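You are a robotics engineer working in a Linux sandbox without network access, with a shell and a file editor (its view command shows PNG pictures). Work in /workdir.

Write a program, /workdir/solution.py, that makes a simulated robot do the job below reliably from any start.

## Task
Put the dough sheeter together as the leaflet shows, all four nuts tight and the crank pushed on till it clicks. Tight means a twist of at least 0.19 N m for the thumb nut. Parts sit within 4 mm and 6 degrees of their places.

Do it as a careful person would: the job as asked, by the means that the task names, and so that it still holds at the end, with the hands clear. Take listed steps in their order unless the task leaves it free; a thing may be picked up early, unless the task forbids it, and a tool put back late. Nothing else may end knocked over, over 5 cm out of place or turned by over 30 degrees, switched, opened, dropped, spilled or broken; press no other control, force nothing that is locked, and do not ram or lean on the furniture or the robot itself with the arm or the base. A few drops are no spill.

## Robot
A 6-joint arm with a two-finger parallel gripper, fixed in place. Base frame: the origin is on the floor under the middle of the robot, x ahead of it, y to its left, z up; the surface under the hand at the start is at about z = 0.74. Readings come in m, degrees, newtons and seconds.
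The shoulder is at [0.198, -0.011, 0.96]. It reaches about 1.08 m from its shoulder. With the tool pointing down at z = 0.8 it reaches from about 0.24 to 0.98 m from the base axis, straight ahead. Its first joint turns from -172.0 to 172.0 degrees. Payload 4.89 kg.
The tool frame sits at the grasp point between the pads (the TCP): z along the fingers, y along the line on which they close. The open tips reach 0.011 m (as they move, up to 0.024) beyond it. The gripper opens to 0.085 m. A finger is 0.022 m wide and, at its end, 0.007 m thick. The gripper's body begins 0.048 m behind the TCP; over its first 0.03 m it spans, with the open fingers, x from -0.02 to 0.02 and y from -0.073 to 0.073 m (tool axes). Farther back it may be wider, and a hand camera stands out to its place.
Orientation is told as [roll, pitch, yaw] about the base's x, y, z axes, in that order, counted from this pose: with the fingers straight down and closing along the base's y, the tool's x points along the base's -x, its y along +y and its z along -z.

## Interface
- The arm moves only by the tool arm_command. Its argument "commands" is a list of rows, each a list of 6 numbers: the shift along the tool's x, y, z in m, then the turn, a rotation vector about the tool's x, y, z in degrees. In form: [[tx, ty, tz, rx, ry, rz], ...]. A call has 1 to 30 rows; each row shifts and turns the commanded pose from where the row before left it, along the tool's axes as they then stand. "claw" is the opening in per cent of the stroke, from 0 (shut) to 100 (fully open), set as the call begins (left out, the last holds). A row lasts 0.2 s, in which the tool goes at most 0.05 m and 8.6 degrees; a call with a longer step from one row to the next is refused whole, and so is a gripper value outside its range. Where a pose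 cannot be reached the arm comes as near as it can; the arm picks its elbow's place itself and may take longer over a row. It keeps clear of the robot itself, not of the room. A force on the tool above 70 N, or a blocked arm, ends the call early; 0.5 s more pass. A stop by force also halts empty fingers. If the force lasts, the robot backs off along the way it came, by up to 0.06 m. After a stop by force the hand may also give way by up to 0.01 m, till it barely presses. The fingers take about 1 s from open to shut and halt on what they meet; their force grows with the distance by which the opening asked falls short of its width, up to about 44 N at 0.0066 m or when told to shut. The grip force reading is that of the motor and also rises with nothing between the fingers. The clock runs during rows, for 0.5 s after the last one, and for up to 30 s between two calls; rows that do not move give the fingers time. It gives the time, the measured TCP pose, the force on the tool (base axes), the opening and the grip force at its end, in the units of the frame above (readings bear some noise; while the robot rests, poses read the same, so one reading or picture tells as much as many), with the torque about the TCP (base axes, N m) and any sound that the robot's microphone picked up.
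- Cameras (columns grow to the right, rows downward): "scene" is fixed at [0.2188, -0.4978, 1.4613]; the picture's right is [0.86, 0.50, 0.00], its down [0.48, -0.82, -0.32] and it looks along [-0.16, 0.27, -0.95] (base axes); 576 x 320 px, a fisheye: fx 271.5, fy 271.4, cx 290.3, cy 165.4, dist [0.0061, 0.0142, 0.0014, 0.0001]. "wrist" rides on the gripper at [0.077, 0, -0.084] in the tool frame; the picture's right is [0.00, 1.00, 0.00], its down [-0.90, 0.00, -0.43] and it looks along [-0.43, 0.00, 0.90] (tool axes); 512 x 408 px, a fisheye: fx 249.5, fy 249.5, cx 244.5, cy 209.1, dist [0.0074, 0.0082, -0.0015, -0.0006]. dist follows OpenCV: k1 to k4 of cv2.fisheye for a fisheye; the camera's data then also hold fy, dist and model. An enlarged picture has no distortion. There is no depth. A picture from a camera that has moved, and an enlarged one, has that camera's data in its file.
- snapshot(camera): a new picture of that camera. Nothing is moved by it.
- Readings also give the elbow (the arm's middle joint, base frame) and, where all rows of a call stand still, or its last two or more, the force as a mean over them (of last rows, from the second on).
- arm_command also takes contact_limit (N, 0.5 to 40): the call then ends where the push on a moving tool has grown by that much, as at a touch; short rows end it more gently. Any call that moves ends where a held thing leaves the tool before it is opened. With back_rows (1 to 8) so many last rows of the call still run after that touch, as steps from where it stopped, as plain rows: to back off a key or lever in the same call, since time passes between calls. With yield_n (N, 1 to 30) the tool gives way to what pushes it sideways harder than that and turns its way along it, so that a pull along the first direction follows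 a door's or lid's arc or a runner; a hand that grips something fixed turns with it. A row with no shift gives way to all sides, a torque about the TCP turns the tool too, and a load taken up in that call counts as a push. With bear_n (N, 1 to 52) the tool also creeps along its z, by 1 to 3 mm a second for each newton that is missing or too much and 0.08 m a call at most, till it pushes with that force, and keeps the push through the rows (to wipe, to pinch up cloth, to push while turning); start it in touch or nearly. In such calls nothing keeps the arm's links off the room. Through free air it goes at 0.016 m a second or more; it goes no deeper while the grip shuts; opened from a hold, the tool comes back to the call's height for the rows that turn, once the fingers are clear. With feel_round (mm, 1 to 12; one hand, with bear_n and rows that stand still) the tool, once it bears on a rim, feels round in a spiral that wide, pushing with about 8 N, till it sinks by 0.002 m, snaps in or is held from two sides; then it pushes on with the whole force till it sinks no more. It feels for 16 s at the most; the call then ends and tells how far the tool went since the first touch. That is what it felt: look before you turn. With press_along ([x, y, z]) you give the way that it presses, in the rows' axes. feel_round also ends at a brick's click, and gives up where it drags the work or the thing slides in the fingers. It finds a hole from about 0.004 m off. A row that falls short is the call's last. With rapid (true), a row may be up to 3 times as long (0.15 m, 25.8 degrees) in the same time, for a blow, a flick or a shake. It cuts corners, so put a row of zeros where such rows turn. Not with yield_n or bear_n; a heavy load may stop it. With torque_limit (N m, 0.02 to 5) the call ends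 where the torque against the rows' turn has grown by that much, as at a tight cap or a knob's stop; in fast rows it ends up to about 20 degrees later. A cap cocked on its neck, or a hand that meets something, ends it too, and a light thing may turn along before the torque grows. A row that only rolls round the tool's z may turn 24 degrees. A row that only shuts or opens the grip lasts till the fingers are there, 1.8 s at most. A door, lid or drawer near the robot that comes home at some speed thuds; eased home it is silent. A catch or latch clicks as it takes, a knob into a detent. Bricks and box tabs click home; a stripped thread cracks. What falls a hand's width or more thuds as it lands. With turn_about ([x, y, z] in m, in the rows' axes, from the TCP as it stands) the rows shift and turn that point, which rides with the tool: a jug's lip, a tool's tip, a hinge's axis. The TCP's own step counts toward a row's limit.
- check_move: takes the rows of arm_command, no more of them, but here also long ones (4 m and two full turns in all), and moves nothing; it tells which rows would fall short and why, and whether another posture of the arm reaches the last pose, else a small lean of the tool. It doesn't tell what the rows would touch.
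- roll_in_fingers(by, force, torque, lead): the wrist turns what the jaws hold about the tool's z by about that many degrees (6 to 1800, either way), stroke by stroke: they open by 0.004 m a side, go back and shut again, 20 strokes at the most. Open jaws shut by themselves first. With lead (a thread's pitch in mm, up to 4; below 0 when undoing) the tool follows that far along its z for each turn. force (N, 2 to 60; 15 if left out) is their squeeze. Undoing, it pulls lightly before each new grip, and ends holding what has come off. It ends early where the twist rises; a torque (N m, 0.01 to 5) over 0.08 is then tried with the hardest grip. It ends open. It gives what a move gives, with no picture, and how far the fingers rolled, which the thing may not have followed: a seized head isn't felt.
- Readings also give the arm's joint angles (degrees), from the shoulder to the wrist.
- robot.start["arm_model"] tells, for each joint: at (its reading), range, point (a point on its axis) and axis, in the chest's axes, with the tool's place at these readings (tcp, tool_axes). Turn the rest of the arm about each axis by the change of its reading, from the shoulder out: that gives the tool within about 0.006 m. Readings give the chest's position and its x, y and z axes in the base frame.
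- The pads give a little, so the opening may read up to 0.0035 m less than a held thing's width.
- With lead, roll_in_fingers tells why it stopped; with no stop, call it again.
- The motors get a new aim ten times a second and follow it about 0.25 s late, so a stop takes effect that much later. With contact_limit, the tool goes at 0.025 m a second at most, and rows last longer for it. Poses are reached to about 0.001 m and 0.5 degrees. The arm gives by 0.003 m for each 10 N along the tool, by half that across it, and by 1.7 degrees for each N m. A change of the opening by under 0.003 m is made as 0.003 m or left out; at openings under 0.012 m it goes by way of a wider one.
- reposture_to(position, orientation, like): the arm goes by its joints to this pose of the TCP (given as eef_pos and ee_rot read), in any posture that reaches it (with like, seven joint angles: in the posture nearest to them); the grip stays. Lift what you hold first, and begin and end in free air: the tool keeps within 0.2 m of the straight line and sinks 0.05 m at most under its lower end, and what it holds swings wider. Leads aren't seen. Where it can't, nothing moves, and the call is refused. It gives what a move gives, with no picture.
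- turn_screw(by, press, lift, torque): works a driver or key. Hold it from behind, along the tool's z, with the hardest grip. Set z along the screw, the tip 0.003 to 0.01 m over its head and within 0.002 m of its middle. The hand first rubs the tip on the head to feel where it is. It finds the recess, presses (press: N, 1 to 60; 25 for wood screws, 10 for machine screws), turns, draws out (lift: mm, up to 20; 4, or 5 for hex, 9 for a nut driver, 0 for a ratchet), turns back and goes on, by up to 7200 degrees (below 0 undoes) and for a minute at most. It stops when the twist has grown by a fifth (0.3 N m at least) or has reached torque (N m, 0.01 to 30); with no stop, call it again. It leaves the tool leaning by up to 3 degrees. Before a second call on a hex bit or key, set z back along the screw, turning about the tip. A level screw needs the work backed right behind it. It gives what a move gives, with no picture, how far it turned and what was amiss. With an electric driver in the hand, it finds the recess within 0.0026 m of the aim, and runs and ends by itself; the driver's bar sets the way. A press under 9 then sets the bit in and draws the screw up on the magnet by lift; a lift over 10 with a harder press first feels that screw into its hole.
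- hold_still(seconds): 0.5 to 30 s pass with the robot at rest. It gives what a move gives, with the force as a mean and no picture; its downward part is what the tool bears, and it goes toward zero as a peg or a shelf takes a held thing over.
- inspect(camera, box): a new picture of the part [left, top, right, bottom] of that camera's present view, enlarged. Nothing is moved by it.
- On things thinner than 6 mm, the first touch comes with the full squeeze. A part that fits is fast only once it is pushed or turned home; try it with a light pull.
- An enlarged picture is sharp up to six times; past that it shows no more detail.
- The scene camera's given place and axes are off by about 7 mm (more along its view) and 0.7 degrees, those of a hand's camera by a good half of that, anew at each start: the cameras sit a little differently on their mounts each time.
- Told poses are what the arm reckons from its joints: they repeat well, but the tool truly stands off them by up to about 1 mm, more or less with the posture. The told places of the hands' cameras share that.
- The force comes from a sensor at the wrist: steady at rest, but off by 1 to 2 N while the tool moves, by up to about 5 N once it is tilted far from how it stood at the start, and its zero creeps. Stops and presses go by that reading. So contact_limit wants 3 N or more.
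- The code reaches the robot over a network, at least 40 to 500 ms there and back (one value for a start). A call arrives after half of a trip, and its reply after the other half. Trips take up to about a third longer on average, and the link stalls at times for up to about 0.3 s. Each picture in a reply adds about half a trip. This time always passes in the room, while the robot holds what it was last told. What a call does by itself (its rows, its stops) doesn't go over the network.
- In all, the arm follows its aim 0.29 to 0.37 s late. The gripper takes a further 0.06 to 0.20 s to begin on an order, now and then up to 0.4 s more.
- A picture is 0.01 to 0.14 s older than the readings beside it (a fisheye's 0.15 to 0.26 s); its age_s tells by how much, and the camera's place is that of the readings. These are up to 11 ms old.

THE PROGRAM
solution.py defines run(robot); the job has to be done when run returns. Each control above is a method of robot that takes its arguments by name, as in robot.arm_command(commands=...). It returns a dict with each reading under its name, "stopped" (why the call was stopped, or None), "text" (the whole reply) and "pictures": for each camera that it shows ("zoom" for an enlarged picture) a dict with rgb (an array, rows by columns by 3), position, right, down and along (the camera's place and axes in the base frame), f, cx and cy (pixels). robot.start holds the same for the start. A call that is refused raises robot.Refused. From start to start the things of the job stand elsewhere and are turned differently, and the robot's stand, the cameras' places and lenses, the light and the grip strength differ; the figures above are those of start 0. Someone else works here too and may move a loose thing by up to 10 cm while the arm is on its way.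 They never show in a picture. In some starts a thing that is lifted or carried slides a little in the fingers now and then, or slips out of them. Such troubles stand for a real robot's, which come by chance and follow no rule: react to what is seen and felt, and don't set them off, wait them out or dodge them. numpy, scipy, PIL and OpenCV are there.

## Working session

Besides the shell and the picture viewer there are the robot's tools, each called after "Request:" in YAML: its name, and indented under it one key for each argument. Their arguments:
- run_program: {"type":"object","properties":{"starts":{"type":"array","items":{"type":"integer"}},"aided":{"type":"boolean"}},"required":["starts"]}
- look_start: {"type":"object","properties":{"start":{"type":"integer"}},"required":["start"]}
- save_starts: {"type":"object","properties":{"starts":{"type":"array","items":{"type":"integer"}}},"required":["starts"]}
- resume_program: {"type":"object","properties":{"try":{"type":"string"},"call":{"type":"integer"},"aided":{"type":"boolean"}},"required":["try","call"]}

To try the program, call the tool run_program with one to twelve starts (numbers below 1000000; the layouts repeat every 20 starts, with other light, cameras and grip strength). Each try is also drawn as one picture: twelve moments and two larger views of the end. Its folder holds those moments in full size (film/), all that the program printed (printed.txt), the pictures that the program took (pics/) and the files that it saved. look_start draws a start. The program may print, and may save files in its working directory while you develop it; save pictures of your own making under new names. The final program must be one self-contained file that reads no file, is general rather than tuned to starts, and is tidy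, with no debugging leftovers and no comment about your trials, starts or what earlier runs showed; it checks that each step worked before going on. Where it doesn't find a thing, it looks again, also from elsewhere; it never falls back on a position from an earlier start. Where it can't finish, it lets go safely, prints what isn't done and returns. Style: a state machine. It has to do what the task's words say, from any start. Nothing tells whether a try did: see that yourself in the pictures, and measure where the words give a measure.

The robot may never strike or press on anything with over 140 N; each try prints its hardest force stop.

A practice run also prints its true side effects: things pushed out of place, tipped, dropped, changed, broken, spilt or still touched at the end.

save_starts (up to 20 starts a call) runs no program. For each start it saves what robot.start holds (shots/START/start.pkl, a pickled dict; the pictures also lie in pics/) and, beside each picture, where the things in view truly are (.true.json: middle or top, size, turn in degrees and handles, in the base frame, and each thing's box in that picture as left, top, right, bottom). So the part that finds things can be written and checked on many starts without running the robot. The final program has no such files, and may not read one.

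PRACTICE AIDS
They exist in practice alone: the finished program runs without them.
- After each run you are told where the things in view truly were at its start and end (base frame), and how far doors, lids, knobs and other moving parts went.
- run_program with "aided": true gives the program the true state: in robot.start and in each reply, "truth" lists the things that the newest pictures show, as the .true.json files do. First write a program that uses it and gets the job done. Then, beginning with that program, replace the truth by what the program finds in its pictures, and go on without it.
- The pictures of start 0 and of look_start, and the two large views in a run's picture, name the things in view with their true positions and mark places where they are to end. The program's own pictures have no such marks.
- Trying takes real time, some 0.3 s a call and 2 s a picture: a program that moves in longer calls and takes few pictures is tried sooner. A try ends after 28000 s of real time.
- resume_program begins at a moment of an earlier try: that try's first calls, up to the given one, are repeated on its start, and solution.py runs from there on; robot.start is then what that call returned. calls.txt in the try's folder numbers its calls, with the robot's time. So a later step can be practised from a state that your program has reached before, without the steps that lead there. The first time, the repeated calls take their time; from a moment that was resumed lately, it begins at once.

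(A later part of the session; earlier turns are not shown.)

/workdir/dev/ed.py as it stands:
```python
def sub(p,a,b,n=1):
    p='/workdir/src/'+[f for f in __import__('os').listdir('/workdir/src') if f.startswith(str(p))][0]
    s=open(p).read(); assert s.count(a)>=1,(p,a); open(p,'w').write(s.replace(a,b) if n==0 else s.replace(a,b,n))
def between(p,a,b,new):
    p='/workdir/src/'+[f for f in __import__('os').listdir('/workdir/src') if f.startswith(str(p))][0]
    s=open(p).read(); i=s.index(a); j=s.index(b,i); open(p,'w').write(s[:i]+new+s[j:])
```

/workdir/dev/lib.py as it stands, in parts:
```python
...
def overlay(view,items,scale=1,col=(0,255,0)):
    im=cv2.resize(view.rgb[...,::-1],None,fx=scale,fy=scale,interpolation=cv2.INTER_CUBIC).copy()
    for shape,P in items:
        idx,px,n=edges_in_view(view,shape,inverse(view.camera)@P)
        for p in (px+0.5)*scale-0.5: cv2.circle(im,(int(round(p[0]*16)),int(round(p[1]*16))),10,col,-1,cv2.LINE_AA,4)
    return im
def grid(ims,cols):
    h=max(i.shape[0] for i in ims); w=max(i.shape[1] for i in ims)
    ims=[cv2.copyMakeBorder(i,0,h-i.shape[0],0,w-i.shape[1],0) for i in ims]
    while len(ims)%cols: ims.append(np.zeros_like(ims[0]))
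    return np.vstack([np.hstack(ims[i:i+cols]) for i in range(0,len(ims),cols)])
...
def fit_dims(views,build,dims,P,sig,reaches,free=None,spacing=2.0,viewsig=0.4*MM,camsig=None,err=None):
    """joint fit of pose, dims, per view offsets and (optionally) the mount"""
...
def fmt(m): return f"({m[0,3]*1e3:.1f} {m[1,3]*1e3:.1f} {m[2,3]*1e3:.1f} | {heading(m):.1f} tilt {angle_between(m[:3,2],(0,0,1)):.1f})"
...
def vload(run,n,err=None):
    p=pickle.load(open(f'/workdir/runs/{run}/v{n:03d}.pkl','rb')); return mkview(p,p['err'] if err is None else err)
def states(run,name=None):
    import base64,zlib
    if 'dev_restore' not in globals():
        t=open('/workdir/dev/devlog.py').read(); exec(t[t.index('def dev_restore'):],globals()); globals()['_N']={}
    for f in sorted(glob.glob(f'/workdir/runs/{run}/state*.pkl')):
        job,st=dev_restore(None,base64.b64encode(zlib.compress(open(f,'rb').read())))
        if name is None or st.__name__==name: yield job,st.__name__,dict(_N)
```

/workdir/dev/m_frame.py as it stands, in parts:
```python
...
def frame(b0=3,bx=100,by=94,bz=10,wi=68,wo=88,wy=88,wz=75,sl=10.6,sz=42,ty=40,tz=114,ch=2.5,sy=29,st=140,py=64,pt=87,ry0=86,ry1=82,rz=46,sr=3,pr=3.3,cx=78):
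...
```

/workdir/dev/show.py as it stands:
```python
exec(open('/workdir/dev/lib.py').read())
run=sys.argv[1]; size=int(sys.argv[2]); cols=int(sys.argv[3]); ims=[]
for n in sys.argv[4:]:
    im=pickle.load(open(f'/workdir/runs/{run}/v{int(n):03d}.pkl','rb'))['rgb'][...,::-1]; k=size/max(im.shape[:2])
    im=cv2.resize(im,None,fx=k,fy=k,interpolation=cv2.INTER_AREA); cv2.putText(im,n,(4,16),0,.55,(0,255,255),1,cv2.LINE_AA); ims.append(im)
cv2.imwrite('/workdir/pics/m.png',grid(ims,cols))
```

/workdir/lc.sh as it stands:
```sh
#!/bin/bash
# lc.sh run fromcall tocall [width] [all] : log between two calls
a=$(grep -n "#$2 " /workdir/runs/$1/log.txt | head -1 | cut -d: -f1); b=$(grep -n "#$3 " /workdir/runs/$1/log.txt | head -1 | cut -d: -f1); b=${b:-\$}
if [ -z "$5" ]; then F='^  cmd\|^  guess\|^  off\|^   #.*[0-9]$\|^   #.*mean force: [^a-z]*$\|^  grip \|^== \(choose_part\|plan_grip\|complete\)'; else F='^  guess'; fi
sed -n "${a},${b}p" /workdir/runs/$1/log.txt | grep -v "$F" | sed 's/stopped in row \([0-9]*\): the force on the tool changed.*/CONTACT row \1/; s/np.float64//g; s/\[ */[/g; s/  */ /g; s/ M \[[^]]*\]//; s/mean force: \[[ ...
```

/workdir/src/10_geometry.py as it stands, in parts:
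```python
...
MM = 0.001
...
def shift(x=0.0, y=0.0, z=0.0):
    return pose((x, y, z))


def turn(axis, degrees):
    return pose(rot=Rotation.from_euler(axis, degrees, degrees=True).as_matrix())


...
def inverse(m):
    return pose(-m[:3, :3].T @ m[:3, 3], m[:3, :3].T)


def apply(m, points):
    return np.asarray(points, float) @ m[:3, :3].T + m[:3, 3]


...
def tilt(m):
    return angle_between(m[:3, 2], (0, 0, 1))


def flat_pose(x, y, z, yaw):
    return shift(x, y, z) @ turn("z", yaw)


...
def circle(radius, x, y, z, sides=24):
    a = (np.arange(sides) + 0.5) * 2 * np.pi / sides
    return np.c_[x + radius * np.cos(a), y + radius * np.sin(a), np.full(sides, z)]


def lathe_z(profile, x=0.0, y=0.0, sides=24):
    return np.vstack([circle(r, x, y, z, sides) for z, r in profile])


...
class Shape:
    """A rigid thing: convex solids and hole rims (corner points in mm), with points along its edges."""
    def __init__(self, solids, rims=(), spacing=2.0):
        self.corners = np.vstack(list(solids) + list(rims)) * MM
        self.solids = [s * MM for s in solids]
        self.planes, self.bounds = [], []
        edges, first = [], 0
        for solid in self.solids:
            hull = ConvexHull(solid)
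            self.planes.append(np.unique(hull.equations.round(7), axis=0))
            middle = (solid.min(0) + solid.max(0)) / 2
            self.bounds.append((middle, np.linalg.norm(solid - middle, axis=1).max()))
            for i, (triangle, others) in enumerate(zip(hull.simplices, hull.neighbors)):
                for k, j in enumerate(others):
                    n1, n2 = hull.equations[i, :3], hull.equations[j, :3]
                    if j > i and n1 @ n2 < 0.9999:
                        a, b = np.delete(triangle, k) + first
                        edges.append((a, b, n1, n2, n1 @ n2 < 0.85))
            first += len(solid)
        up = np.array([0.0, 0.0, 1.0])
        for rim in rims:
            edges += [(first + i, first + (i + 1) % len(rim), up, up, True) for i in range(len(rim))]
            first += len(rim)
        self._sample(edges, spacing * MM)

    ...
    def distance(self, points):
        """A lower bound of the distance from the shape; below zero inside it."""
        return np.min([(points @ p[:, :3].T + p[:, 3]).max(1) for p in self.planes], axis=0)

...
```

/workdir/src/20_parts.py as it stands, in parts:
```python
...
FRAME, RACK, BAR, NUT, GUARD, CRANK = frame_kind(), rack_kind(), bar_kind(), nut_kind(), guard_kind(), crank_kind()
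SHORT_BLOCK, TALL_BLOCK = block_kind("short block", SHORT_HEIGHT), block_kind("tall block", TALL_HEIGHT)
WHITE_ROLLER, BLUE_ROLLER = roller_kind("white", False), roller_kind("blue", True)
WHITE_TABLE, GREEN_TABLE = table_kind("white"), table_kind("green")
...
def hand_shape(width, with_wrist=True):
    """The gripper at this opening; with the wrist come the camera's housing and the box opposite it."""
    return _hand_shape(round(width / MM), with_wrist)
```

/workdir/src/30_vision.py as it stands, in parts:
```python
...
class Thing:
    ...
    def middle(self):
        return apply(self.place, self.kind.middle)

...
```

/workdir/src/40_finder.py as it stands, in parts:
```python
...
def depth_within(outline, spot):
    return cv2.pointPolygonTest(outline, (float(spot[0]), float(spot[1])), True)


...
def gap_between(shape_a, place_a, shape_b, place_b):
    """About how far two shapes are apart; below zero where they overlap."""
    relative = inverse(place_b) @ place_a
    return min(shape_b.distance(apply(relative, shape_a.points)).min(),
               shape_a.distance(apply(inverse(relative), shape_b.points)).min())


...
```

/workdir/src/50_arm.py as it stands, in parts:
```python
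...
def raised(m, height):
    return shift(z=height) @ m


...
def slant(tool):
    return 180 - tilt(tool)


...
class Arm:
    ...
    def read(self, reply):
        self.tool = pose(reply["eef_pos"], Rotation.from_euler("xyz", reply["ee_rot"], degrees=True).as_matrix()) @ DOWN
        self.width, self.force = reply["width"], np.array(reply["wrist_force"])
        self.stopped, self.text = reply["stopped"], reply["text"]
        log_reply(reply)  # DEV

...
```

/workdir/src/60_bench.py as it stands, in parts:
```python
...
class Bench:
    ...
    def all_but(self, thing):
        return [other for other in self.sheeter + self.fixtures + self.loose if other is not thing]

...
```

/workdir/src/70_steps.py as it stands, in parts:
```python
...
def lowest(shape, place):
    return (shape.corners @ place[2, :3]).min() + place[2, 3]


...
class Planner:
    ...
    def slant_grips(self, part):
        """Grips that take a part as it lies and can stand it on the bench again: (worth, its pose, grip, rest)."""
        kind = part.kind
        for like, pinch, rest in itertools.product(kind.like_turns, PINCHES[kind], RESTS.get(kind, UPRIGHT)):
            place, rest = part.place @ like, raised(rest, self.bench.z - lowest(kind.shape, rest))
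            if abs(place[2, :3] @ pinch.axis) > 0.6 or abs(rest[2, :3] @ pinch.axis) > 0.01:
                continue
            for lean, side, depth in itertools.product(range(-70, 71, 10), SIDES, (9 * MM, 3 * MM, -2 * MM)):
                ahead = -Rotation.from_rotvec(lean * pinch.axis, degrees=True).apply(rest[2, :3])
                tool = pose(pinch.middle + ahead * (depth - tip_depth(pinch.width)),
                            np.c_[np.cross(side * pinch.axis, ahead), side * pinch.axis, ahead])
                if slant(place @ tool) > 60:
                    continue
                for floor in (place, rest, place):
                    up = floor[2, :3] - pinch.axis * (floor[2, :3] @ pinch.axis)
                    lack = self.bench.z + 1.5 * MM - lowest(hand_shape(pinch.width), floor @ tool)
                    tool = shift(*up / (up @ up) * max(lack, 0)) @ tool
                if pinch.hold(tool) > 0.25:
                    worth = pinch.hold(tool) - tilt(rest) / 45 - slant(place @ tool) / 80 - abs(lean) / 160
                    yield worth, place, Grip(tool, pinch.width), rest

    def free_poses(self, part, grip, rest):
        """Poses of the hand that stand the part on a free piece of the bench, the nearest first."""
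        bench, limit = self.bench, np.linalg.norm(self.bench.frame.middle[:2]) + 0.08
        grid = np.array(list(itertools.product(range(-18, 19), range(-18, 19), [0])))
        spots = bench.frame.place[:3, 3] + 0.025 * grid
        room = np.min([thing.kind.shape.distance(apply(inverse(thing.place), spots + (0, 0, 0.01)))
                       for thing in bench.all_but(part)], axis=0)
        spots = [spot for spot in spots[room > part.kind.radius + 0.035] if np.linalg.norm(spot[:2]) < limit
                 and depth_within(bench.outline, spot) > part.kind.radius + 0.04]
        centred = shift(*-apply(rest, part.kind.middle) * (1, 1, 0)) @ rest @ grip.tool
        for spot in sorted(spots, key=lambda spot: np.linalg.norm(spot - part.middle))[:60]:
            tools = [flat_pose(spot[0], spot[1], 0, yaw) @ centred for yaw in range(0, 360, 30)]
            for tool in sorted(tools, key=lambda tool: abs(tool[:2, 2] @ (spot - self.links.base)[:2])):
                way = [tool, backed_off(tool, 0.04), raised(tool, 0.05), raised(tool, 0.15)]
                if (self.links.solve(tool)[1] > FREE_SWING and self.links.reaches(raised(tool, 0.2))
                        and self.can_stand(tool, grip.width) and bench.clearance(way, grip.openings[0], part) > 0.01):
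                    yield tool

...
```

```bash
cd /workdir && sed -i 's/range(-70, 71, 10), SIDES/range(-60, 61, 10), SIDES/' src/70_steps.py && for a in "10 151" "10 685" "1 125" "9 847" "17 973"; do set -- $a; python3 dev/t14.py 027_start$1 $2 | grep "turnover\|plan"; done; ./lc.sh 027_start1 190 260 200 | head -70
```

```text
  turnover -0.38 room 7.9 slant 30 60 rest 0 w 0.0274
plan True 0.6
  turnover -0.47 room 1.0 slant 40 50 rest 0 w 0.0274
plan True 1.1
  turnover -0.36 room 6.0 slant 30 60 rest 0 w 0.0274
plan True 0.9
  turnover -1.76 room -1.0 slant 10 10 rest 90 w 0.0274
plan True 11.4
  turnover -0.39 room 4.6 slant 30 60 rest 0 w 0.0274
plan True 0.9
p54  track clamp bar 0.93 [-0.52 -0.49 0.06 0. 
== pick clamp bar call 191
 gripped 0.0801 [-0.08 -0.13 -0.25 0.2 0.1 0.03]
== carry clamp bar call 194
 INJECT drop clamp bar 0.122
 #196 t=375.8 [0.5154, -0.3026, 0.9166] [3.8, 3.2, -122.0] F [0.1, -0.2, 0.0] w 0.0852 0.0 q6 72.5 heard: thud
 TROUBLE the held thing left the tool
== recover clamp bar call 197
== look_around clamp bar call 199
p55 p56 p57  spot [517.62 -300.87 751.3 ]
p58 p59 p60  identify 72 
 clamp bar 0.75 235 (519.1 -306.0 755.7 | 108.7 tilt 126.0) 
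 clamp bar 0.75 234 (519.1 -306.0 755.7 | -71.3 tilt 126.0) 
 clamp bar 0.64 206 (516.2 -297.5 749.1 | -71.4 tilt 53.9)
 turnover -1.61 room 2.1 slant 16 False rest 90 w 0.08
 turnover -1.61 room 2.5 slant 16 False rest 90 w 0.08
 turnover -1.61 room 2.5 slant 16 False rest 90 w 0.08
 turnover -1.61 room 2.1 slant 16 False rest 90 w 0.08
 turnover -1.63 room 2.5 slant 26 False rest 90 w 0.08
 turnover -1.63 room 2.9 slant 26 False rest 90 w 0.08
 TROUBLE there is no room to grip the clamp bar
== recover clamp bar call 219
== look_around clamp bar call 220
p61 p62 p63  spot [517.47 -300.97 751.3 ]
p64 p65 p66  identify 72 
 clamp bar 0.82 260 (518.9 -306.2 755.8 | 108.8 tilt 126.9) 
 clamp bar 0.82 260 (518.9 -306.2 755.8 | -71.2 tilt 126.9) 
 clamp bar 0.73 252 (516.0 -297.8 749.1 | 108.8 tilt 53.1)
 turnover -1.62 room 2.1 slant 17 False rest 90 w 0.08
 turnover -1.62 room 2.5 slant 17 False rest 90 w 0.08
 turnover -1.62 room 2.5 slant 17 False rest 90 w 0.08
 turnover -1.62 room 2.1 slant 17 False rest 90 w 0.08
 turnover -1.64 room 2.2 slant 27 False rest 90 w 0.08
 turnover -1.64 room 2.6 slant 27 False rest 90 w 0.08
 TROUBLE there is no room to grip the clamp bar
== recover clamp bar call 239
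== look_around clamp bar call 240
p67 p68 p69  spot [518.38 -300.84 751.3 ]
p70 p71 p72  identify 72 
 clamp bar 0.73 224 (519.1 -306.2 755.7 | 109.0 tilt 126.5) 
 clamp bar 0.73 224 (519.1 -306.2 755.7 | 109.0 tilt 126.6) 
 clamp bar 0.73 224 (519.1 -306.3 755.6 | 109.0 tilt 126.6)
 turnover -1.62 room 1.9 slant 17 False rest 90 w 0.08
 turnover -1.62 room 2.3 slant 17 False rest 90 w 0.08
 turnover -1.62 room 2.3 slant 17 False rest 90 w 0.08
 turnover -1.62 room 1.9 slant 17 False rest 90 w 0.08
 turnover -1.64 room 2.3 slant 27 False rest 90 w 0.08
 turnover -1.64 room 2.7 slant 27 False rest 90 w 0.08
 TROUBLE there is no room to grip the clamp bar
== recover clamp bar call 259
```

```bash
cd /workdir && cat > dev/t15.py <<'EOF'
exec(open('/workdir/dev/lib.py').read())
run,call=sys.argv[1],int(sys.argv[2])
for job,name,N in states(run):
    if N['call']-1!=call: continue
    job.arm.can_move=lambda *g: True
    pl,part,bench=job.planner,job.part,job.bench
    G=sorted(pl.slant_grips(part),key=lambda o:-o[0]); print(len(G))
    for worth,place,grip,rest in G[:int(sys.argv[3])]:
        tool=place@grip.tool
        room,op=pl.room(tool,grip,grip.openings,part)
        print(round(worth,2),grip.width,'slant',round(slant(tool)),'lay',round(slant(rest@grip.tool)),'rest',round(tilt(rest)),'room',round(room*1e3,1),'self',op and round(gap_between(hand_shape(op),tool,part.kind.shape,place)*1e3,1),'low',round((lowest(hand_shape(grip.width),rest@grip.tool)-bench.z)*1e3,1), next(pl.free_poses(part,grip,rest),None) is not None)
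EOF
python3 dev/t15.py 027_start1 219 40; python3 dev/t14.py 027_start1 219 | head -20
```

```text
206
-1.57 0.08 slant 6 lay 30 rest 90 room -1000.0 self 2.5 low 1.5 False
-1.57 0.08 slant 6 lay 30 rest 90 room -1000.0 self 2.5 low 1.5 False
-1.57 0.08 slant 6 lay 30 rest 90 room -1000.0 self 2.5 low 1.5 False
-1.57 0.08 slant 6 lay 30 rest 90 room -1000.0 self 2.5 low 1.5 False
-1.61 0.08 slant 4 lay 40 rest 90 room -1000.0 self 2.5 low 1.5 False
-1.61 0.08 slant 4 lay 40 rest 90 room -1000.0 self 2.5 low 1.5 False
-1.61 0.08 slant 4 lay 40 rest 90 room -1000.0 self 2.5 low 1.5 False
-1.61 0.08 slant 4 lay 40 rest 90 room -1000.0 self 2.5 low 1.5 False
-1.61 0.08 slant 16 lay 20 rest 90 room 2.1 self 2.5 low 1.5 False
-1.61 0.08 slant 16 lay 20 rest 90 room 2.5 self 2.5 low 1.5 False
-1.61 0.08 slant 16 lay 20 rest 90 room 2.5 self 2.5 low 1.5 False
-1.61 0.08 slant 16 lay 20 rest 90 room 2.1 self 2.5 low 1.5 False
-1.63 0.08 slant 26 lay 10 rest 90 room 2.5 self 2.5 low 1.5 False
-1.63 0.08 slant 26 lay 10 rest 90 room 2.9 self 2.5 low 1.5 False
-1.63 0.08 slant 26 lay 10 rest 90 room 2.9 self 2.5 low 1.5 False
-1.63 0.08 slant 26 lay 10 rest 90 room 2.5 self 2.5 low 1.5 False
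-1.65 0.08 slant 6 lay 30 rest 90 room -1000.0 self 2.5 low 1.9 False
-1.65 0.08 slant 6 lay 30 rest 90 room -1000.0 self 2.5 low 1.9 False
-1.65 0.08 slant 6 lay 30 rest 90 room -1000.0 self 2.5 low 1.9 False
-1.65 0.08 slant 6 lay 30 rest 90 room -1000.0 self 2.5 low 1.9 False
-1.69 0.08 slant 4 lay 40 rest 90 room -1000.0 self 2.5 low 1.5 False
-1.69 0.08 slant 4 lay 40 rest 90 room -1000.0 self 2.5 low 1.5 False
-1.69 0.08 slant 4 lay 40 rest 90 room -1000.0 self 2.5 low 1.5 False
-1.69 0.08 slant 4 lay 40 rest 90 room -1000.0 self 2.5 low 1.5 False
-1.69 0.08 slant 16 lay 20 rest 90 room 2.0 self 2.5 low 3.4 False
-1.69 0.08 slant 16 lay 20 rest 90 room 2.4 self 2.5 low 3.4 False
-1.69 0.08 slant 16 lay 20 rest 90 room 2.4 self 2.5 low 3.4 False
-1.69 0.08 slant 16 lay 20 rest 90 room 2.0 self 2.5 low 3.4 False
-1.74 0.08 slant 36 lay 0 rest 90 room 3.2 self 2.5 low 3.3 False
-1.74 0.08 slant 36 lay 0 rest 90 room -1000.0 self 2.5 low 3.3 False
-1.74 0.0112 slant 36 lay 0 rest 90 room -1000.0 self 1.1 low 5.9 False
-1.74 0.0112 slant 36 lay 0 rest 90 room -1000.0 self 1.1 low 5.9 False
-1.74 0.08 slant 36 lay 0 rest 90 room -1000.0 self 2.5 low 3.3 False
-1.74 0.08 slant 36 lay 0 rest 90 room 3.2 self 2.5 low 3.3 False
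-1.74 0.0112 slant 36 lay 0 rest 90 room 7.7 self 1.1 low 5.9 False
-1.74 0.0112 slant 36 lay 0 rest 90 room 7.8 self 1.1 low 5.9 False
-1.79 0.08 slant 14 lay 50 rest 90 room -1000.0 self 2.5 low 1.5 False
-1.79 0.08 slant 14 lay 50 rest 90 room -1000.0 self 2.5 low 1.5 False
-1.8 0.08 slant 26 lay 10 rest 90 room 3.9 self 2.5 low 5.1 False
-1.8 0.08 slant 26 lay 10 rest 90 room 4.3 self 2.5 low 5.1 False
clamp bar (519.1 -306.0 755.7 | 108.7 tilt 126.0) [[-0.19, 0.95, -0.26], [0.56, 0.32, 0.77], [0.81, -0.0, -0.59]] low 0.8244002670364514 r 0.5956959219128123 -29.942970908260335
  near frame (441.4 -437.9 740.0 | -130.3 tilt 0.0) 10
  near roller rest (582.8 -125.4 740.0 | -105.2 tilt 0.0) 47
  near blue roller (541.8 -114.6 771.0 | -105.2 tilt 0.0) 46
  near white roller (622.6 -136.9 771.0 | -104.9 tilt 0.0) 53
  near thumb nut (629.0 -297.4 740.0 | 0.0 tilt 0.0) 54
  near short block (424.8 -246.0 740.9 | -59.5 tilt 0.3) 41
206
   (True, 'hous', 90, 11) 16
   (True, 'hous', 90, 80) 18
   (True, 'ok', 90, 11) 38
   (True, 'ok', 90, 80) 34
   (True, 'room', 90, 11) 56
   (True, 'room', 90, 80) 38
   (True, 'self', 90, 11) 6
  turnover -1.61 room 2.1 slant 16 False rest 90 w 0.08
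  turnover -1.61 room 2.5 slant 16 False rest 90 w 0.08
  turnover -1.61 room 2.5 slant 16 False rest 90 w 0.08
  turnover -1.61 room 2.1 slant 16 False rest 90 w 0.08
  turnover -1.63 room 2.5 slant 26 False rest 90 w 0.08
```

```bash
cd /workdir && cat > dev/t16.py <<'EOF'
exec(open('/workdir/dev/lib.py').read())
run,call=sys.argv[1],int(sys.argv[2])
for job,name,N in states(run):
    if N['call']-1!=call: continue
    pl,part,bench=job.planner,job.part,job.bench
    grid_=np.array(list(itertools.product(range(-18, 19), range(-18, 19), [0])))
    spots = bench.frame.place[:3, 3] + 0.025 * grid_
    room = np.min([thing.kind.shape.distance(apply(inverse(thing.place), spots + (0, 0, 0.01))) for thing in bench.all_but(part)], axis=0)
    d=np.array([depth_within(bench.outline,s) for s in spots]); r=np.linalg.norm(spots[:,:2],axis=1); lim=np.linalg.norm(bench.frame.middle[:2])+0.08
    for k in (BAR,GUARD,CRANK,WHITE_TABLE,WHITE_ROLLER,TALL_BLOCK):
      print(k.name,round(k.radius,3),[int(((room>k.radius+a)&(d>k.radius+b)&(r<lim+c)).sum()) for a,b,c in ((0.035,0.04,0),(0.02,0.02,0),(0.02,0.02,0.08),(0.01,0.01,0.08),(0.0,0.0,0.1))])
EOF
python3 dev/t16.py 027_start1 219; python3 dev/t16.py 027_start10 151; python3 dev/t16.py 027_start17 311;  python3 dev/t16.py 027_start9 847
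```

```text
clamp bar 0.043 [0, 2, 34, 62, 115]
finger guard 0.095 [0, 0, 0, 1, 12]
crank 0.057 [0, 0, 16, 28, 60]
white dough table 0.098 [0, 0, 0, 1, 9]
white roller 0.108 [0, 0, 0, 0, 6]
tall block 0.03 [1, 16, 69, 109, 213]
clamp bar 0.043 [14, 31, 58, 73, 130]
finger guard 0.095 [0, 2, 3, 7, 19]
crank 0.057 [9, 15, 31, 48, 77]
white dough table 0.098 [0, 0, 0, 7, 18]
white roller 0.108 [0, 0, 0, 0, 8]
tall block 0.03 [26, 50, 82, 128, 192]
clamp bar 0.043 [3, 21, 40, 73, 147]
finger guard 0.095 [0, 0, 0, 0, 3]
crank 0.057 [0, 6, 14, 26, 69]
white dough table 0.098 [0, 0, 0, 0, 1]
white roller 0.108 [0, 0, 0, 0, 0]
tall block 0.03 [13, 40, 79, 129, 222]
clamp bar 0.043 [2, 16, 33, 57, 103]
finger guard 0.095 [0, 0, 1, 1, 4]
crank 0.057 [0, 2, 12, 21, 46]
white dough table 0.098 [0, 0, 1, 1, 3]
white roller 0.108 [0, 0, 0, 1, 1]
tall block 0.03 [10, 33, 61, 114, 185]
```

```bash
cd /workdir && cat > /tmp/e3.py <<'EOF'
exec(open('/workdir/dev/ed.py').read())
between(70, '    def free_poses(self, part, grip, rest):', '            tools = [flat_pose(spot[0]', '''    def free_spots(self, part):
        """Spots on the bench that have room for the part, the roomy and near ones first."""
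        bench, far = self.bench, np.linalg.norm(self.bench.frame.middle[:2]) + 0.08
        spots = bench.frame.place[:3, 3] + 0.025 * np.array(list(itertools.product(*[range(-18, 19)] * 2, [0])))
        gaps = [thing.kind.shape.distance(apply(inverse(thing.place), raised(np.eye(4), 0.01)[:3, 3] + spots))
                for thing in bench.all_but(part)]
        room = np.min(gaps + [[depth_within(bench.outline, spot) - 0.005 for spot in spots]], axis=0) - part.kind.radius
        flaws = (np.linalg.norm(spots - part.middle, axis=1) + 15 * np.maximum(0.035 - room, 0)
                 + 5 * np.maximum(np.linalg.norm(spots[:, :2], axis=1) - far, 0))
        return [spots[i] for i in np.argsort(flaws) if room[i] > 0.01][:60]

    def free_poses(self, part, grip, rest):
        """Poses of the hand that stand the part on a free piece of the bench."""
        bench = self.bench
        centred = shift(*-apply(rest, part.kind.middle) * (1, 1, 0)) @ rest @ grip.tool
        for spot in self.free_spots(part):
''')
sub(70, 'raised(np.eye(4), 0.01)[:3, 3] + spots', 'spots + (0, 0, 0.01)')
EOF
python3 /tmp/e3.py; for a in "1 219" "10 151" "10 685" "1 125" "9 847" "17 973" "17 311"; do set -- $a; echo $a; python3 dev/t14.py 027_start$1 $2 | grep "turnover\|plan"; done
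```

```text
1 219
  turnover -1.61 room 2.1 slant 16 20 rest 90 w 0.08
plan True 1.6
10 151
  turnover -0.38 room 7.9 slant 30 60 rest 0 w 0.0274
plan True 3.4
10 685
  turnover -0.47 room 1.0 slant 40 50 rest 0 w 0.0274
plan True 1.1
1 125
  turnover -0.36 room 6.0 slant 30 60 rest 0 w 0.0274
plan True 0.9
9 847
  turnover -1.76 room -1.0 slant 10 10 rest 90 w 0.0274
plan True 11.7
17 973
  turnover -0.39 room 4.6 slant 30 60 rest 0 w 0.0274
plan True 1.0
17 311
plan False 39.4
```

```bash
cd /workdir && ./lc.sh 027_start7 680 800 170 | head -60; echo ------; ./lc.sh 027_start9 225 275 170 | head -40
```

```text
p154  track thumb nut 0.73 [0.52 -0.2 0.11 0. thumb nut 0.73 [0.55 -0.2 0.06 0. 
== pick thumb nut call 680
 gripped 0.0256 [0.14 -0.29 -0.46 -0.2 0.1 0.1 ]
== carry thumb nut call 683
 INJECT drop thumb nut 0.052
 TROUBLE the held thing left the tool
== recover thumb nut call 686
== look_around thumb nut call 688
p155 p156 p157  spot [280.3 -718.91 754.04]
p158 p159 p160  identify 72 
 thumb nut 0.47 53 (282.4 -719.3 736.1 | 49.9 tilt 4.1) 
 thumb nut 0.46 40 (281.4 -719.3 756.7 | 62.5 tilt 177.9)
 turnover 0.81 room 7.7 slant 4 0 rest 0 w 0.026000000000000002
== approach thumb nut call 708
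p161  track thumb nut 0.59 [-0.44 -0.16 0.11 0. thumb nut 0.48 [2.29 -0.13 2.78 0.12
p162  track thumb nut 0.61 [1.1 0.38 0.04 0. 0. thumb nut 0.51 [3.68 0.4 2.56 0.12 4.0
== pick thumb nut call 714
 gripped 0.0248 [0.83 0.14 -0.24 -0.11 -0.17 0.09]
== set_down thumb nut call 717
p163  held raw 0.54 [0.28 -0.1 0.43 0.1 -8.45 0.1 ]
 held 0.54 [0.6 -0.09 0.04 0.1 -8.45 0.1 ]
== look_again thumb nut call 725
p164 p165 p166  identify 72 
 thumb nut 0.47 53 (273.0 -586.7 735.9 | 14.9 tilt 3.9) 
 thumb nut 0.47 47 (271.8 -586.5 756.3 | 28.9 tilt 176.0) 
 thumb nut 0.45 42 (271.0 -586.0 736.5 | -1.4 tilt 7.5)
 turnover 0.81 room 7.7 slant 4 0 rest 0 w 0.026000000000000002
== approach thumb nut call 736
p167  track thumb nut 0.56 [-0.26 -0.17 0.09 0. thumb nut 0.45 [2.35 0.11 2.95 0.36
p168  track thumb nut 0.57 [0.85 0.29 0.06 0. 0. thumb nut 0.59 [2.18 0.11 2.89 0.36
== pick thumb nut call 743
 gripped 0.0256 [-0.22 -0.03 -0.47 -0.2 -0.05 -0.07]
== set_down thumb nut call 746
p169  held raw 0.56 [-0.33 -0.23 0.99 0.17 -8.46 0.06]
 held 0.56 [0.44 -0.21 0.01 0.17 -8.46 0.06]
 #752 t=1689.8 [0.2704, -0.5869, 0.767] [0.1, 8.4, 179.9] F [-0.8, -0.8, 1.4] w 0.0256 30.2 q6 94.1 CONTACT row 16
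== look_again thumb nut call 754
p170 p171 p172  identify 72 
 thumb nut 0.46 48 (271.5 -585.5 736.5 | 0.0 tilt 7.2) 
 thumb nut 0.43 21 (272.3 -586.6 756.4 | 110.2 tilt 178.3)
 turnover 0.82 room 7.9 slant 3 10 rest 0 w 0.026000000000000002
== approach thumb nut call 765
p173  track thumb nut 0.69 [-0.36 -0.16 0.03 0. thumb nut 0.71 [0.04 -0.11 2.59
p174  track thumb nut 0.64 [0.42 0.17 -0.02 0. thumb nut 0.36 [5.52 0.26 1.77
== pick thumb nut call 771
 gripped 0.0248 [0.04 -0.38 -0.1 -0.1 -0.1 -0.02]
== set_down thumb nut call 774
p175  held raw 0.49 [-0.94 -0.13 0.73 -0.01 -13.01 -0.03]
 held 0.49 [-0.31 -0.11 -0.05 -0.01 -13.01 -0.03]
 #780 t=1757.8 [0.2746, -0.5858, 0.7663] [-0.2, 3.0, 30.0] F [-0.5, -0.4, 0.9] w 0.0248 29.1 q6 -111.2 CONTACT row 16
== look_again thumb nut call 782
p176 p177 p178  identify 72 
 thumb nut 0.47 43 (273.1 -585.5 756.4 | 122.9 tilt 179.1)
 turnover -2.19 room 7.6 slant 19 False rest 90 w 0.026000000000000002
 turnover -2.19 room 7.6 slant 19 False rest 90 w 0.026000000000000002
 turnover -2.21 room 7.6 slant 19 False rest 90 w 0.026000000000000002
 turnover -2.21 room 7.6 slant 19 False rest 90 w 0.026000000000000002
 turnover -2.21 room 7.6 slant 29 False rest 90 w 0.026000000000000002
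 turnover -2.21 room 7.6 slant 29 False rest 90 w 0.026000000000000002
 TROUBLE there is no room to grip the thumb nut
------
 gripped 0.0279 [-0.84 -0.97 -0.61 -0.1 -0.1 -0.02]
== carry tall block call 227
 INJECT drop tall block 0.118
 #229 t=548.6 [0.4364, -0.2988, 0.9496] [5.8, -3.8, -39.2] F [0.1, 0.6, -1.6] w 0.0853 0.1 q6 -19.1 heard: thud
 TROUBLE the held thing left the tool
== recover tall block call 230
== look_around tall block call 232
p58 p59 p60  spot [337.09 -375.21 754.9 ]
p61 p62 p63  identify 72 
 tall block 0.63 308 (324.6 -360.1 755.3 | 159.4 tilt 91.2) 
 tall block 0.48 110 (358.1 -393.0 754.4 | 1.8 tilt 89.4) 
 tall block 0.48 84 (324.4 -359.7 759.7 | -42.3 tilt 97.9)
p64 p65 p66 p67 p68  spot [333.33 -369.45 763.4 ]
p69 p70 p71 
```

```bash
cd /workdir && python3 dev/show.py 027_start7 330 5 158 159 160 161 162 164 165 166 163 169
```

```text
(no output)
```

View /workdir/pics/m.png

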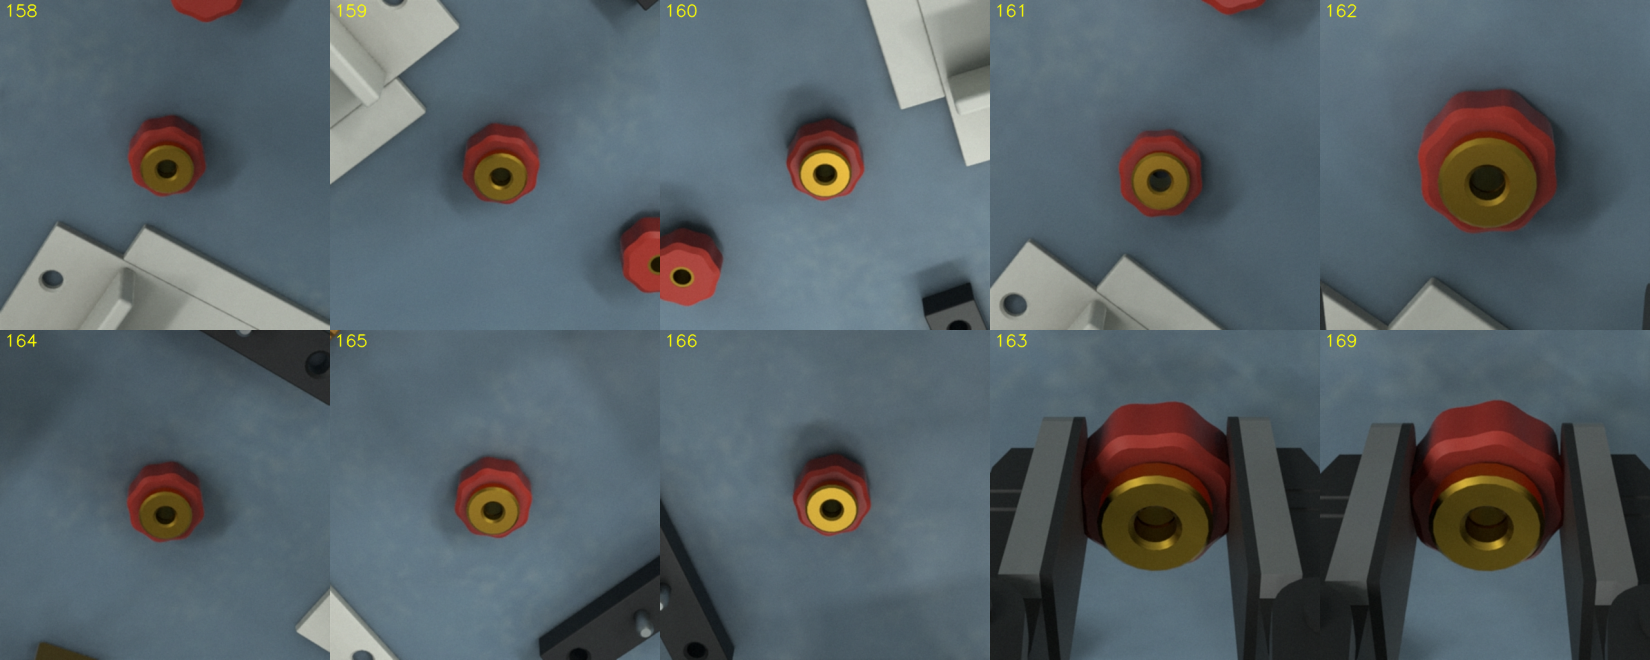

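```bash
cd /workdir && ./lc.sh 027_start10 283 330 130 | head -30; ./lc.sh 027_start17 286 312 130 | head
```

```text
p75 p76  spot [673.38 -286.7 748.59]
p77 p78 p79  identify 72 
 thumb nut 0.50 68 (664.2 -291.9 752.9 | 164.8 tilt 89.2) 
 thumb nut 0.41 7 (682.2 -283.1 749.7 | 48.6 tilt 80.6) 
 thumb nut 0.27 -97 (672.4 -287.8 740.5 | 0.2 tilt 6.3)
 turnover 0.2 room 7.6 slant 29 60 rest 0 w 0.026000000000000002
== approach thumb nut call 297
p80  track thumb nut 0.75 [-0.08 -0.72 1.11 0. thumb nut 0.36 [-13.07 -0.69 9.17 11
== pick thumb nut call 301
 gripped 0.024 [-0.07 0.29 0.1 0.01 0.18 0.2 ]
== set_down thumb nut call 304
p81  held raw 0.68 [-0.22 0.02 0.59 -0.04 0.3 -0.17]
 held 0.68 [0.23 0.02 -0. -0.04 0.3 -0.17]
 #310 t=591.1 [0.4068, -0.5312, 0.7645] [-0.5, 59.4, -150.5] F [2.9, -0.1, 2.4] w 0.024 40.6 q6 45.0 CONTACT row 15
== look_again thumb nut call 312
p82 p83 p84  identify 72 
 thumb nut 0.56 124 (418.6 -524.9 740.9 | -149.1 tilt 2.8) 
 thumb nut 0.56 124 (418.6 -524.9 740.9 | -120.0 tilt 2.8) 
 thumb nut 0.34 -35 (420.2 -524.8 762.5 | -96.9 tilt 174.3)
== approach thumb nut call 323
p85  track thumb nut 0.78 [0.5 0.45 0.02 0. 0. 
p86  track thumb nut 0.75 [-0.18 -0.32 0. 0. 
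== pick thumb nut call 329
== carry thumb nut call 286
 INJECT drop thumb nut 0.12
 #288 t=586.1 [0.7997, -0.3934, 0.9284] [5.0, 2.7, -45.1] F [-0.5, 0.5, -0.4] w 0.0851 0.0 q6 6.4 heard: thud
 TROUBLE the held thing left the tool
== recover thumb nut call 289
== look_around thumb nut call 291
p70 p71 p72  spot [808.65 -183.41 748.63]
p73 p74 p75  identify 72 
 thumb nut 0.50 54 (800.3 -185.8 752.4 | 25.9 tilt 90.2) 
 thumb nut 0.37 -16 (820.5 -181.4 754.0 | -130.6 tilt 91.4) 
```

```bash
cd /workdir && cat > dev/t17.py <<'EOF'
exec(open('/workdir/dev/lib.py').read())
ims=[]
for run,n in (('027_start10',77),('027_start10',78),('027_start10',79),('027_start10',80),('027_start10',81),('027_start17',73),('027_start17',74),('027_start17',75)):
    v=vload(run,n); h,w=v.rgb.shape[:2]; k=0.25 if n not in (80,81) else 0.45
    im=v.rgb[int(h*(.5-k)):int(h*(.5+k)),int(w*(.5-k)):int(w*(.5+k)),::-1]; ims.append(cv2.resize(im,(400,400),interpolation=cv2.INTER_CUBIC))
cv2.imwrite('/workdir/pics/m.png',grid(ims,4))
EOF
python3 dev/t17.py
```

```text
(no output)
```

View /workdir/pics/m.png

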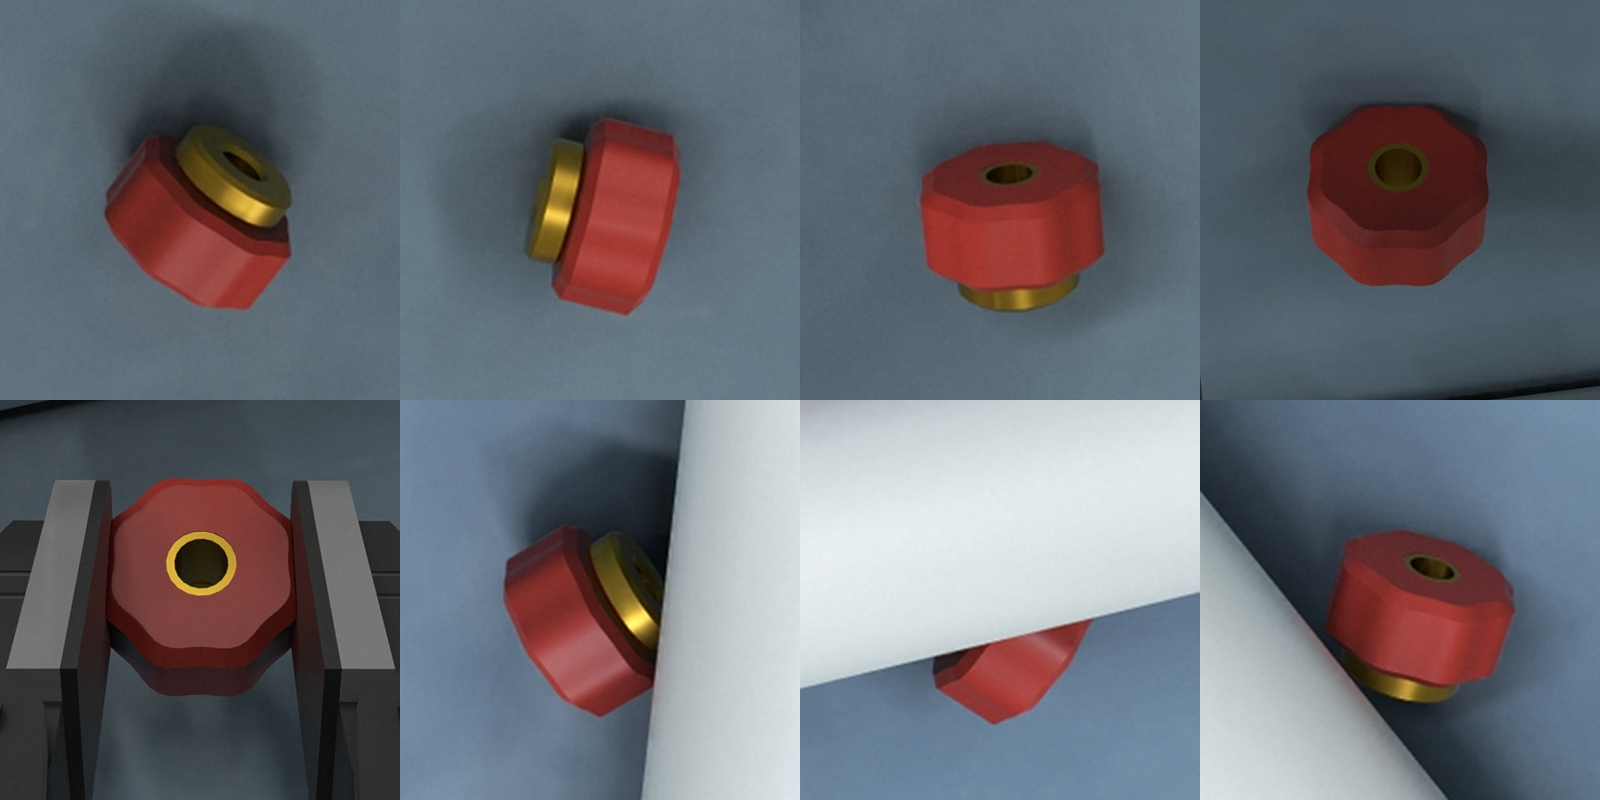

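```bash
cd /workdir && cat > /tmp/e4.py <<'EOF'
exec(open('/workdir/dev/ed.py').read())
sub(10,'''        up = np.array([0.0, 0.0, 1.0])
        for rim in rims:
            edges += [(first + i, first + (i + 1) % len(rim), up, up, True) for i in range(len(rim))]
''','''        for rim in rims:
            out = np.sign(np.cross(rim[1] - rim[0], rim[2] - rim[1]))
            edges += [(first + i, first + (i + 1) % len(rim), out, out, True) for i in range(len(rim))]
''')
EOF
grep -n "is_rim\|rims" src/*.py | head -20; cat > dev/t18.py <<'EOF'
exec(open('/workdir/dev/lib.py').read())
def build(R=12.8,z0=5.5,c0=1.2,r0=11.6,c1=1.8,r1=11.3,rc=8.5,hc=3.5,rh=3.8):
    return [lathe_z([(z0,r0),(z0+c0,R),(18-c1,R),(18,r1)]), lathe_z([(0,rc),(hc,rc)])],[circle(r,0,0,18,16) for r in (3.3,4.4)]
import inspect as I
D={k:v.default for k,v in I.signature(build).parameters.items()}
ims=[]
for run,ns,call in (('027_start10',(77,78,79),297),('027_start17',(73,74,75),311),('027_start7',(176,177,178),None),('027_start7',(158,159,160),None)):
    V=[vload(run,n) for n in ns]
    if call: P=[j.part.place for j,n,N in states(run) if N['call']-1==call][0]
    else: P=shift(*np.array((273.1,-585.5,757.6) if ns[0]==176 else (281.4,-719.3,757.6))*MM)@turn('x',180)
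    P,d,err,off,s=fit_dims(V,build,D,P,[2*MM]*3+[3,3,0],np.array([1.5,1,.8,.6,.6])*MM,free=['R','z0','c0','r0','rc','hc'],spacing=1.0)
    print(fmt(P),{k:round(v,1) for k,v in d.items()},round(s,2))
    sh=Shape(*build(**d),spacing=1.0)
    for v in V[:2]:
        im=overlay(v,[(sh,P)],2); h,w=im.shape[:2]; ims.append(cv2.resize(im[h//4:3*h//4,w//4:3*w//4],(400,400),interpolation=cv2.INTER_AREA))
cv2.imwrite('/workdir/pics/m.png',grid(ims,4))
EOF
python3 dev/t18.py
```

```text
src/10_geometry.py:103:    """A rigid thing: convex solids and hole rims (corner points in mm), with points along its edges."""
src/10_geometry.py:105:    def __init__(self, solids, rims=(), spacing=2.0):
src/10_geometry.py:106:        self.corners = np.vstack(list(solids) + list(rims)) * MM
src/10_geometry.py:123:        for rim in rims:
src/10_geometry.py:138:        is_rim = (n1 * n2).sum(1) > 0.9999
src/10_geometry.py:139:        keep = is_rim | (~outside & ~(sharp & (on_face1 | on_face2))) | (sharp & outside & (on_face1 != on_face2))
src/20_parts.py:24:    def __init__(self, name, painted, rims=(), spacing=2.0, period=360.0, spin=None, rest=0.0):
src/20_parts.py:26:        self.painted, self.rims, self.colours = painted, rims, [colour for colour, _ in painted]
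src/20_parts.py:27:        self.shape = Shape([solid for _, solid in painted], rims, spacing)
src/20_parts.py:55:                [moved(rim, place) for kind, place in parts for rim in kind.rims])
(664.0 -291.8 753.0 | 27.4 tilt 90.5) {'R': np.float64(13.2), 'z0': np.float64(5.1), 'c0': np.float64(1.3), 'r0': np.float64(11.4), 'c1': 1.8, 'r1': 11.3, 'rc': np.float64(8.0), 'hc': np.float64(3.5), 'rh': 3.8} 0.56
(801.2 -185.1 753.3 | -169.5 tilt 88.9) {'R': np.float64(13.1), 'z0': np.float64(4.1), 'c0': np.float64(1.3), 'r0': np.float64(12.5), 'c1': 1.8, 'r1': 11.3, 'rc': np.float64(8.5), 'hc': np.float64(1.5), 'rh': 3.8} 0.28
(272.9 -585.2 759.3 | -0.0 tilt 176.1) {'R': np.float64(12.7), 'z0': np.float64(5.2), 'c0': np.float64(3.2), 'r0': np.float64(11.8), 'c1': 1.8, 'r1': 11.3, 'rc': np.float64(9.3), 'hc': np.float64(1.3), 'rh': 3.8} 0.26
(281.2 -719.2 758.4 | -0.1 tilt 175.1) {'R': np.float64(12.4), 'z0': np.float64(4.9), 'c0': np.float64(2.9), 'r0': np.float64(11.7), 'c1': 1.8, 'r1': 11.3, 'rc': np.float64(8.5), 'hc': np.float64(3.3), 'rh': 3.8} 0.26
```

View /workdir/pics/m.png

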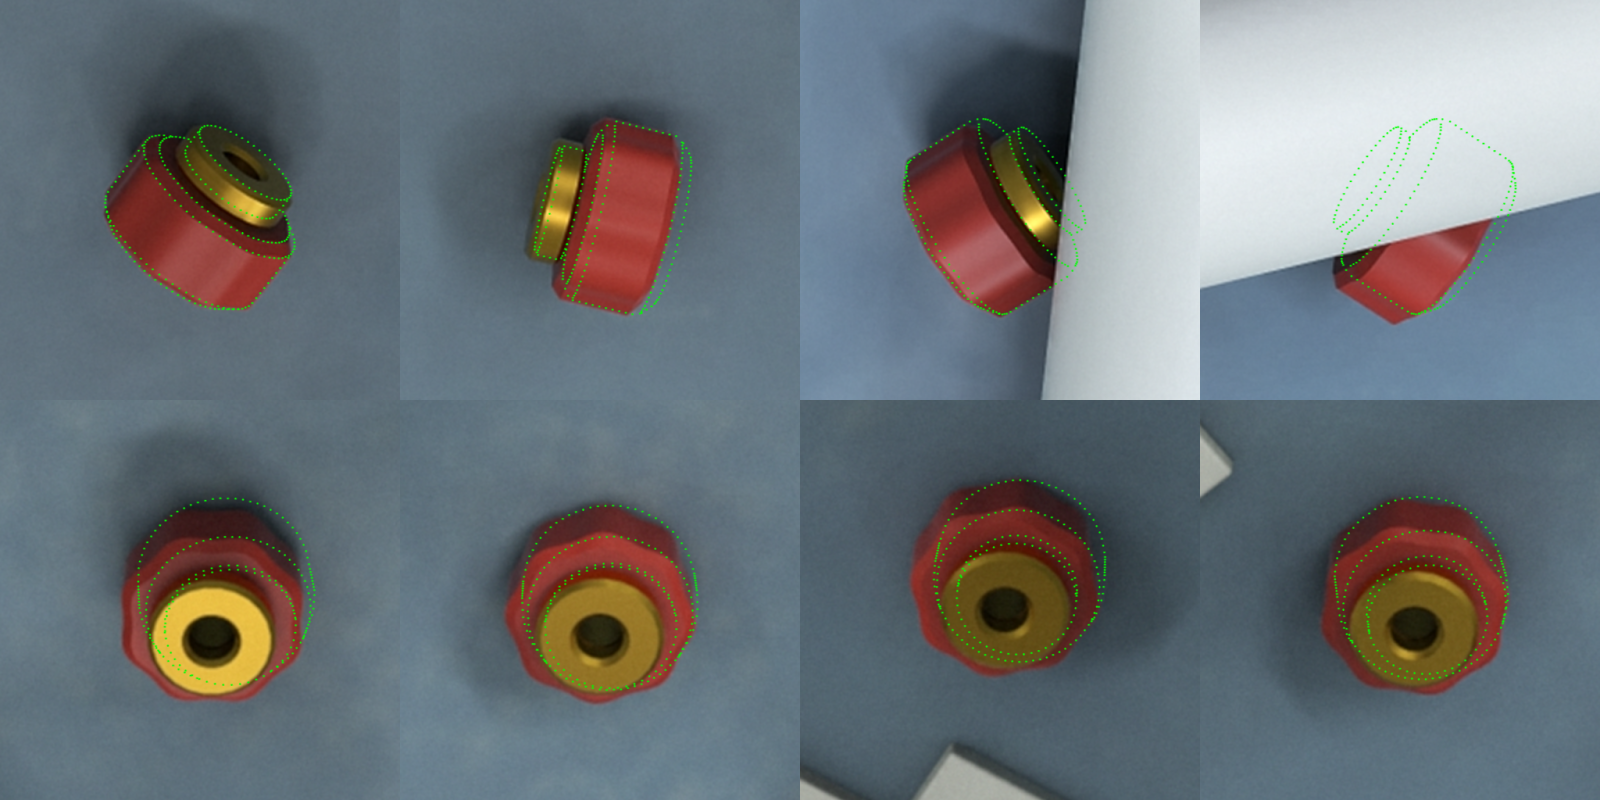

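```bash
cd /workdir && sed -i "s/free=\['R','z0','c0','r0','rc','hc'\],spacing=1.0)/free=['R','z0','c0','r0','rc','hc'],spacing=1.0,err=untwist(inverse(V[0].told)@V[0].camera))/; s/round(v,1)/round(float(v),1)/" dev/t18.py && python3 dev/t18.py
```

```text
(663.8 -291.9 752.2 | 26.7 tilt 90.0) {'R': 13.3, 'z0': 4.8, 'c0': 1.5, 'r0': 11.4, 'c1': 1.8, 'r1': 11.3, 'rc': 8.4, 'hc': 4.4, 'rh': 3.8} 0.7
(800.1 -185.7 752.1 | 9.7 tilt 90.4) {'R': 13.3, 'z0': 5.0, 'c0': 1.4, 'r0': 11.4, 'c1': 1.8, 'r1': 11.3, 'rc': 8.5, 'hc': 4.5, 'rh': 3.8} 0.56
(273.4 -585.6 756.8 | -0.0 tilt 179.6) {'R': 13.0, 'z0': 4.9, 'c0': 0.6, 'r0': 11.6, 'c1': 1.8, 'r1': 11.3, 'rc': 9.0, 'hc': 0.0, 'rh': 3.8} 0.71
(281.6 -719.2 757.1 | -0.0 tilt 179.1) {'R': 13.0, 'z0': 4.9, 'c0': 0.6, 'r0': 11.6, 'c1': 1.8, 'r1': 11.3, 'rc': 9.0, 'hc': 2.9, 'rh': 3.8} 0.67
```

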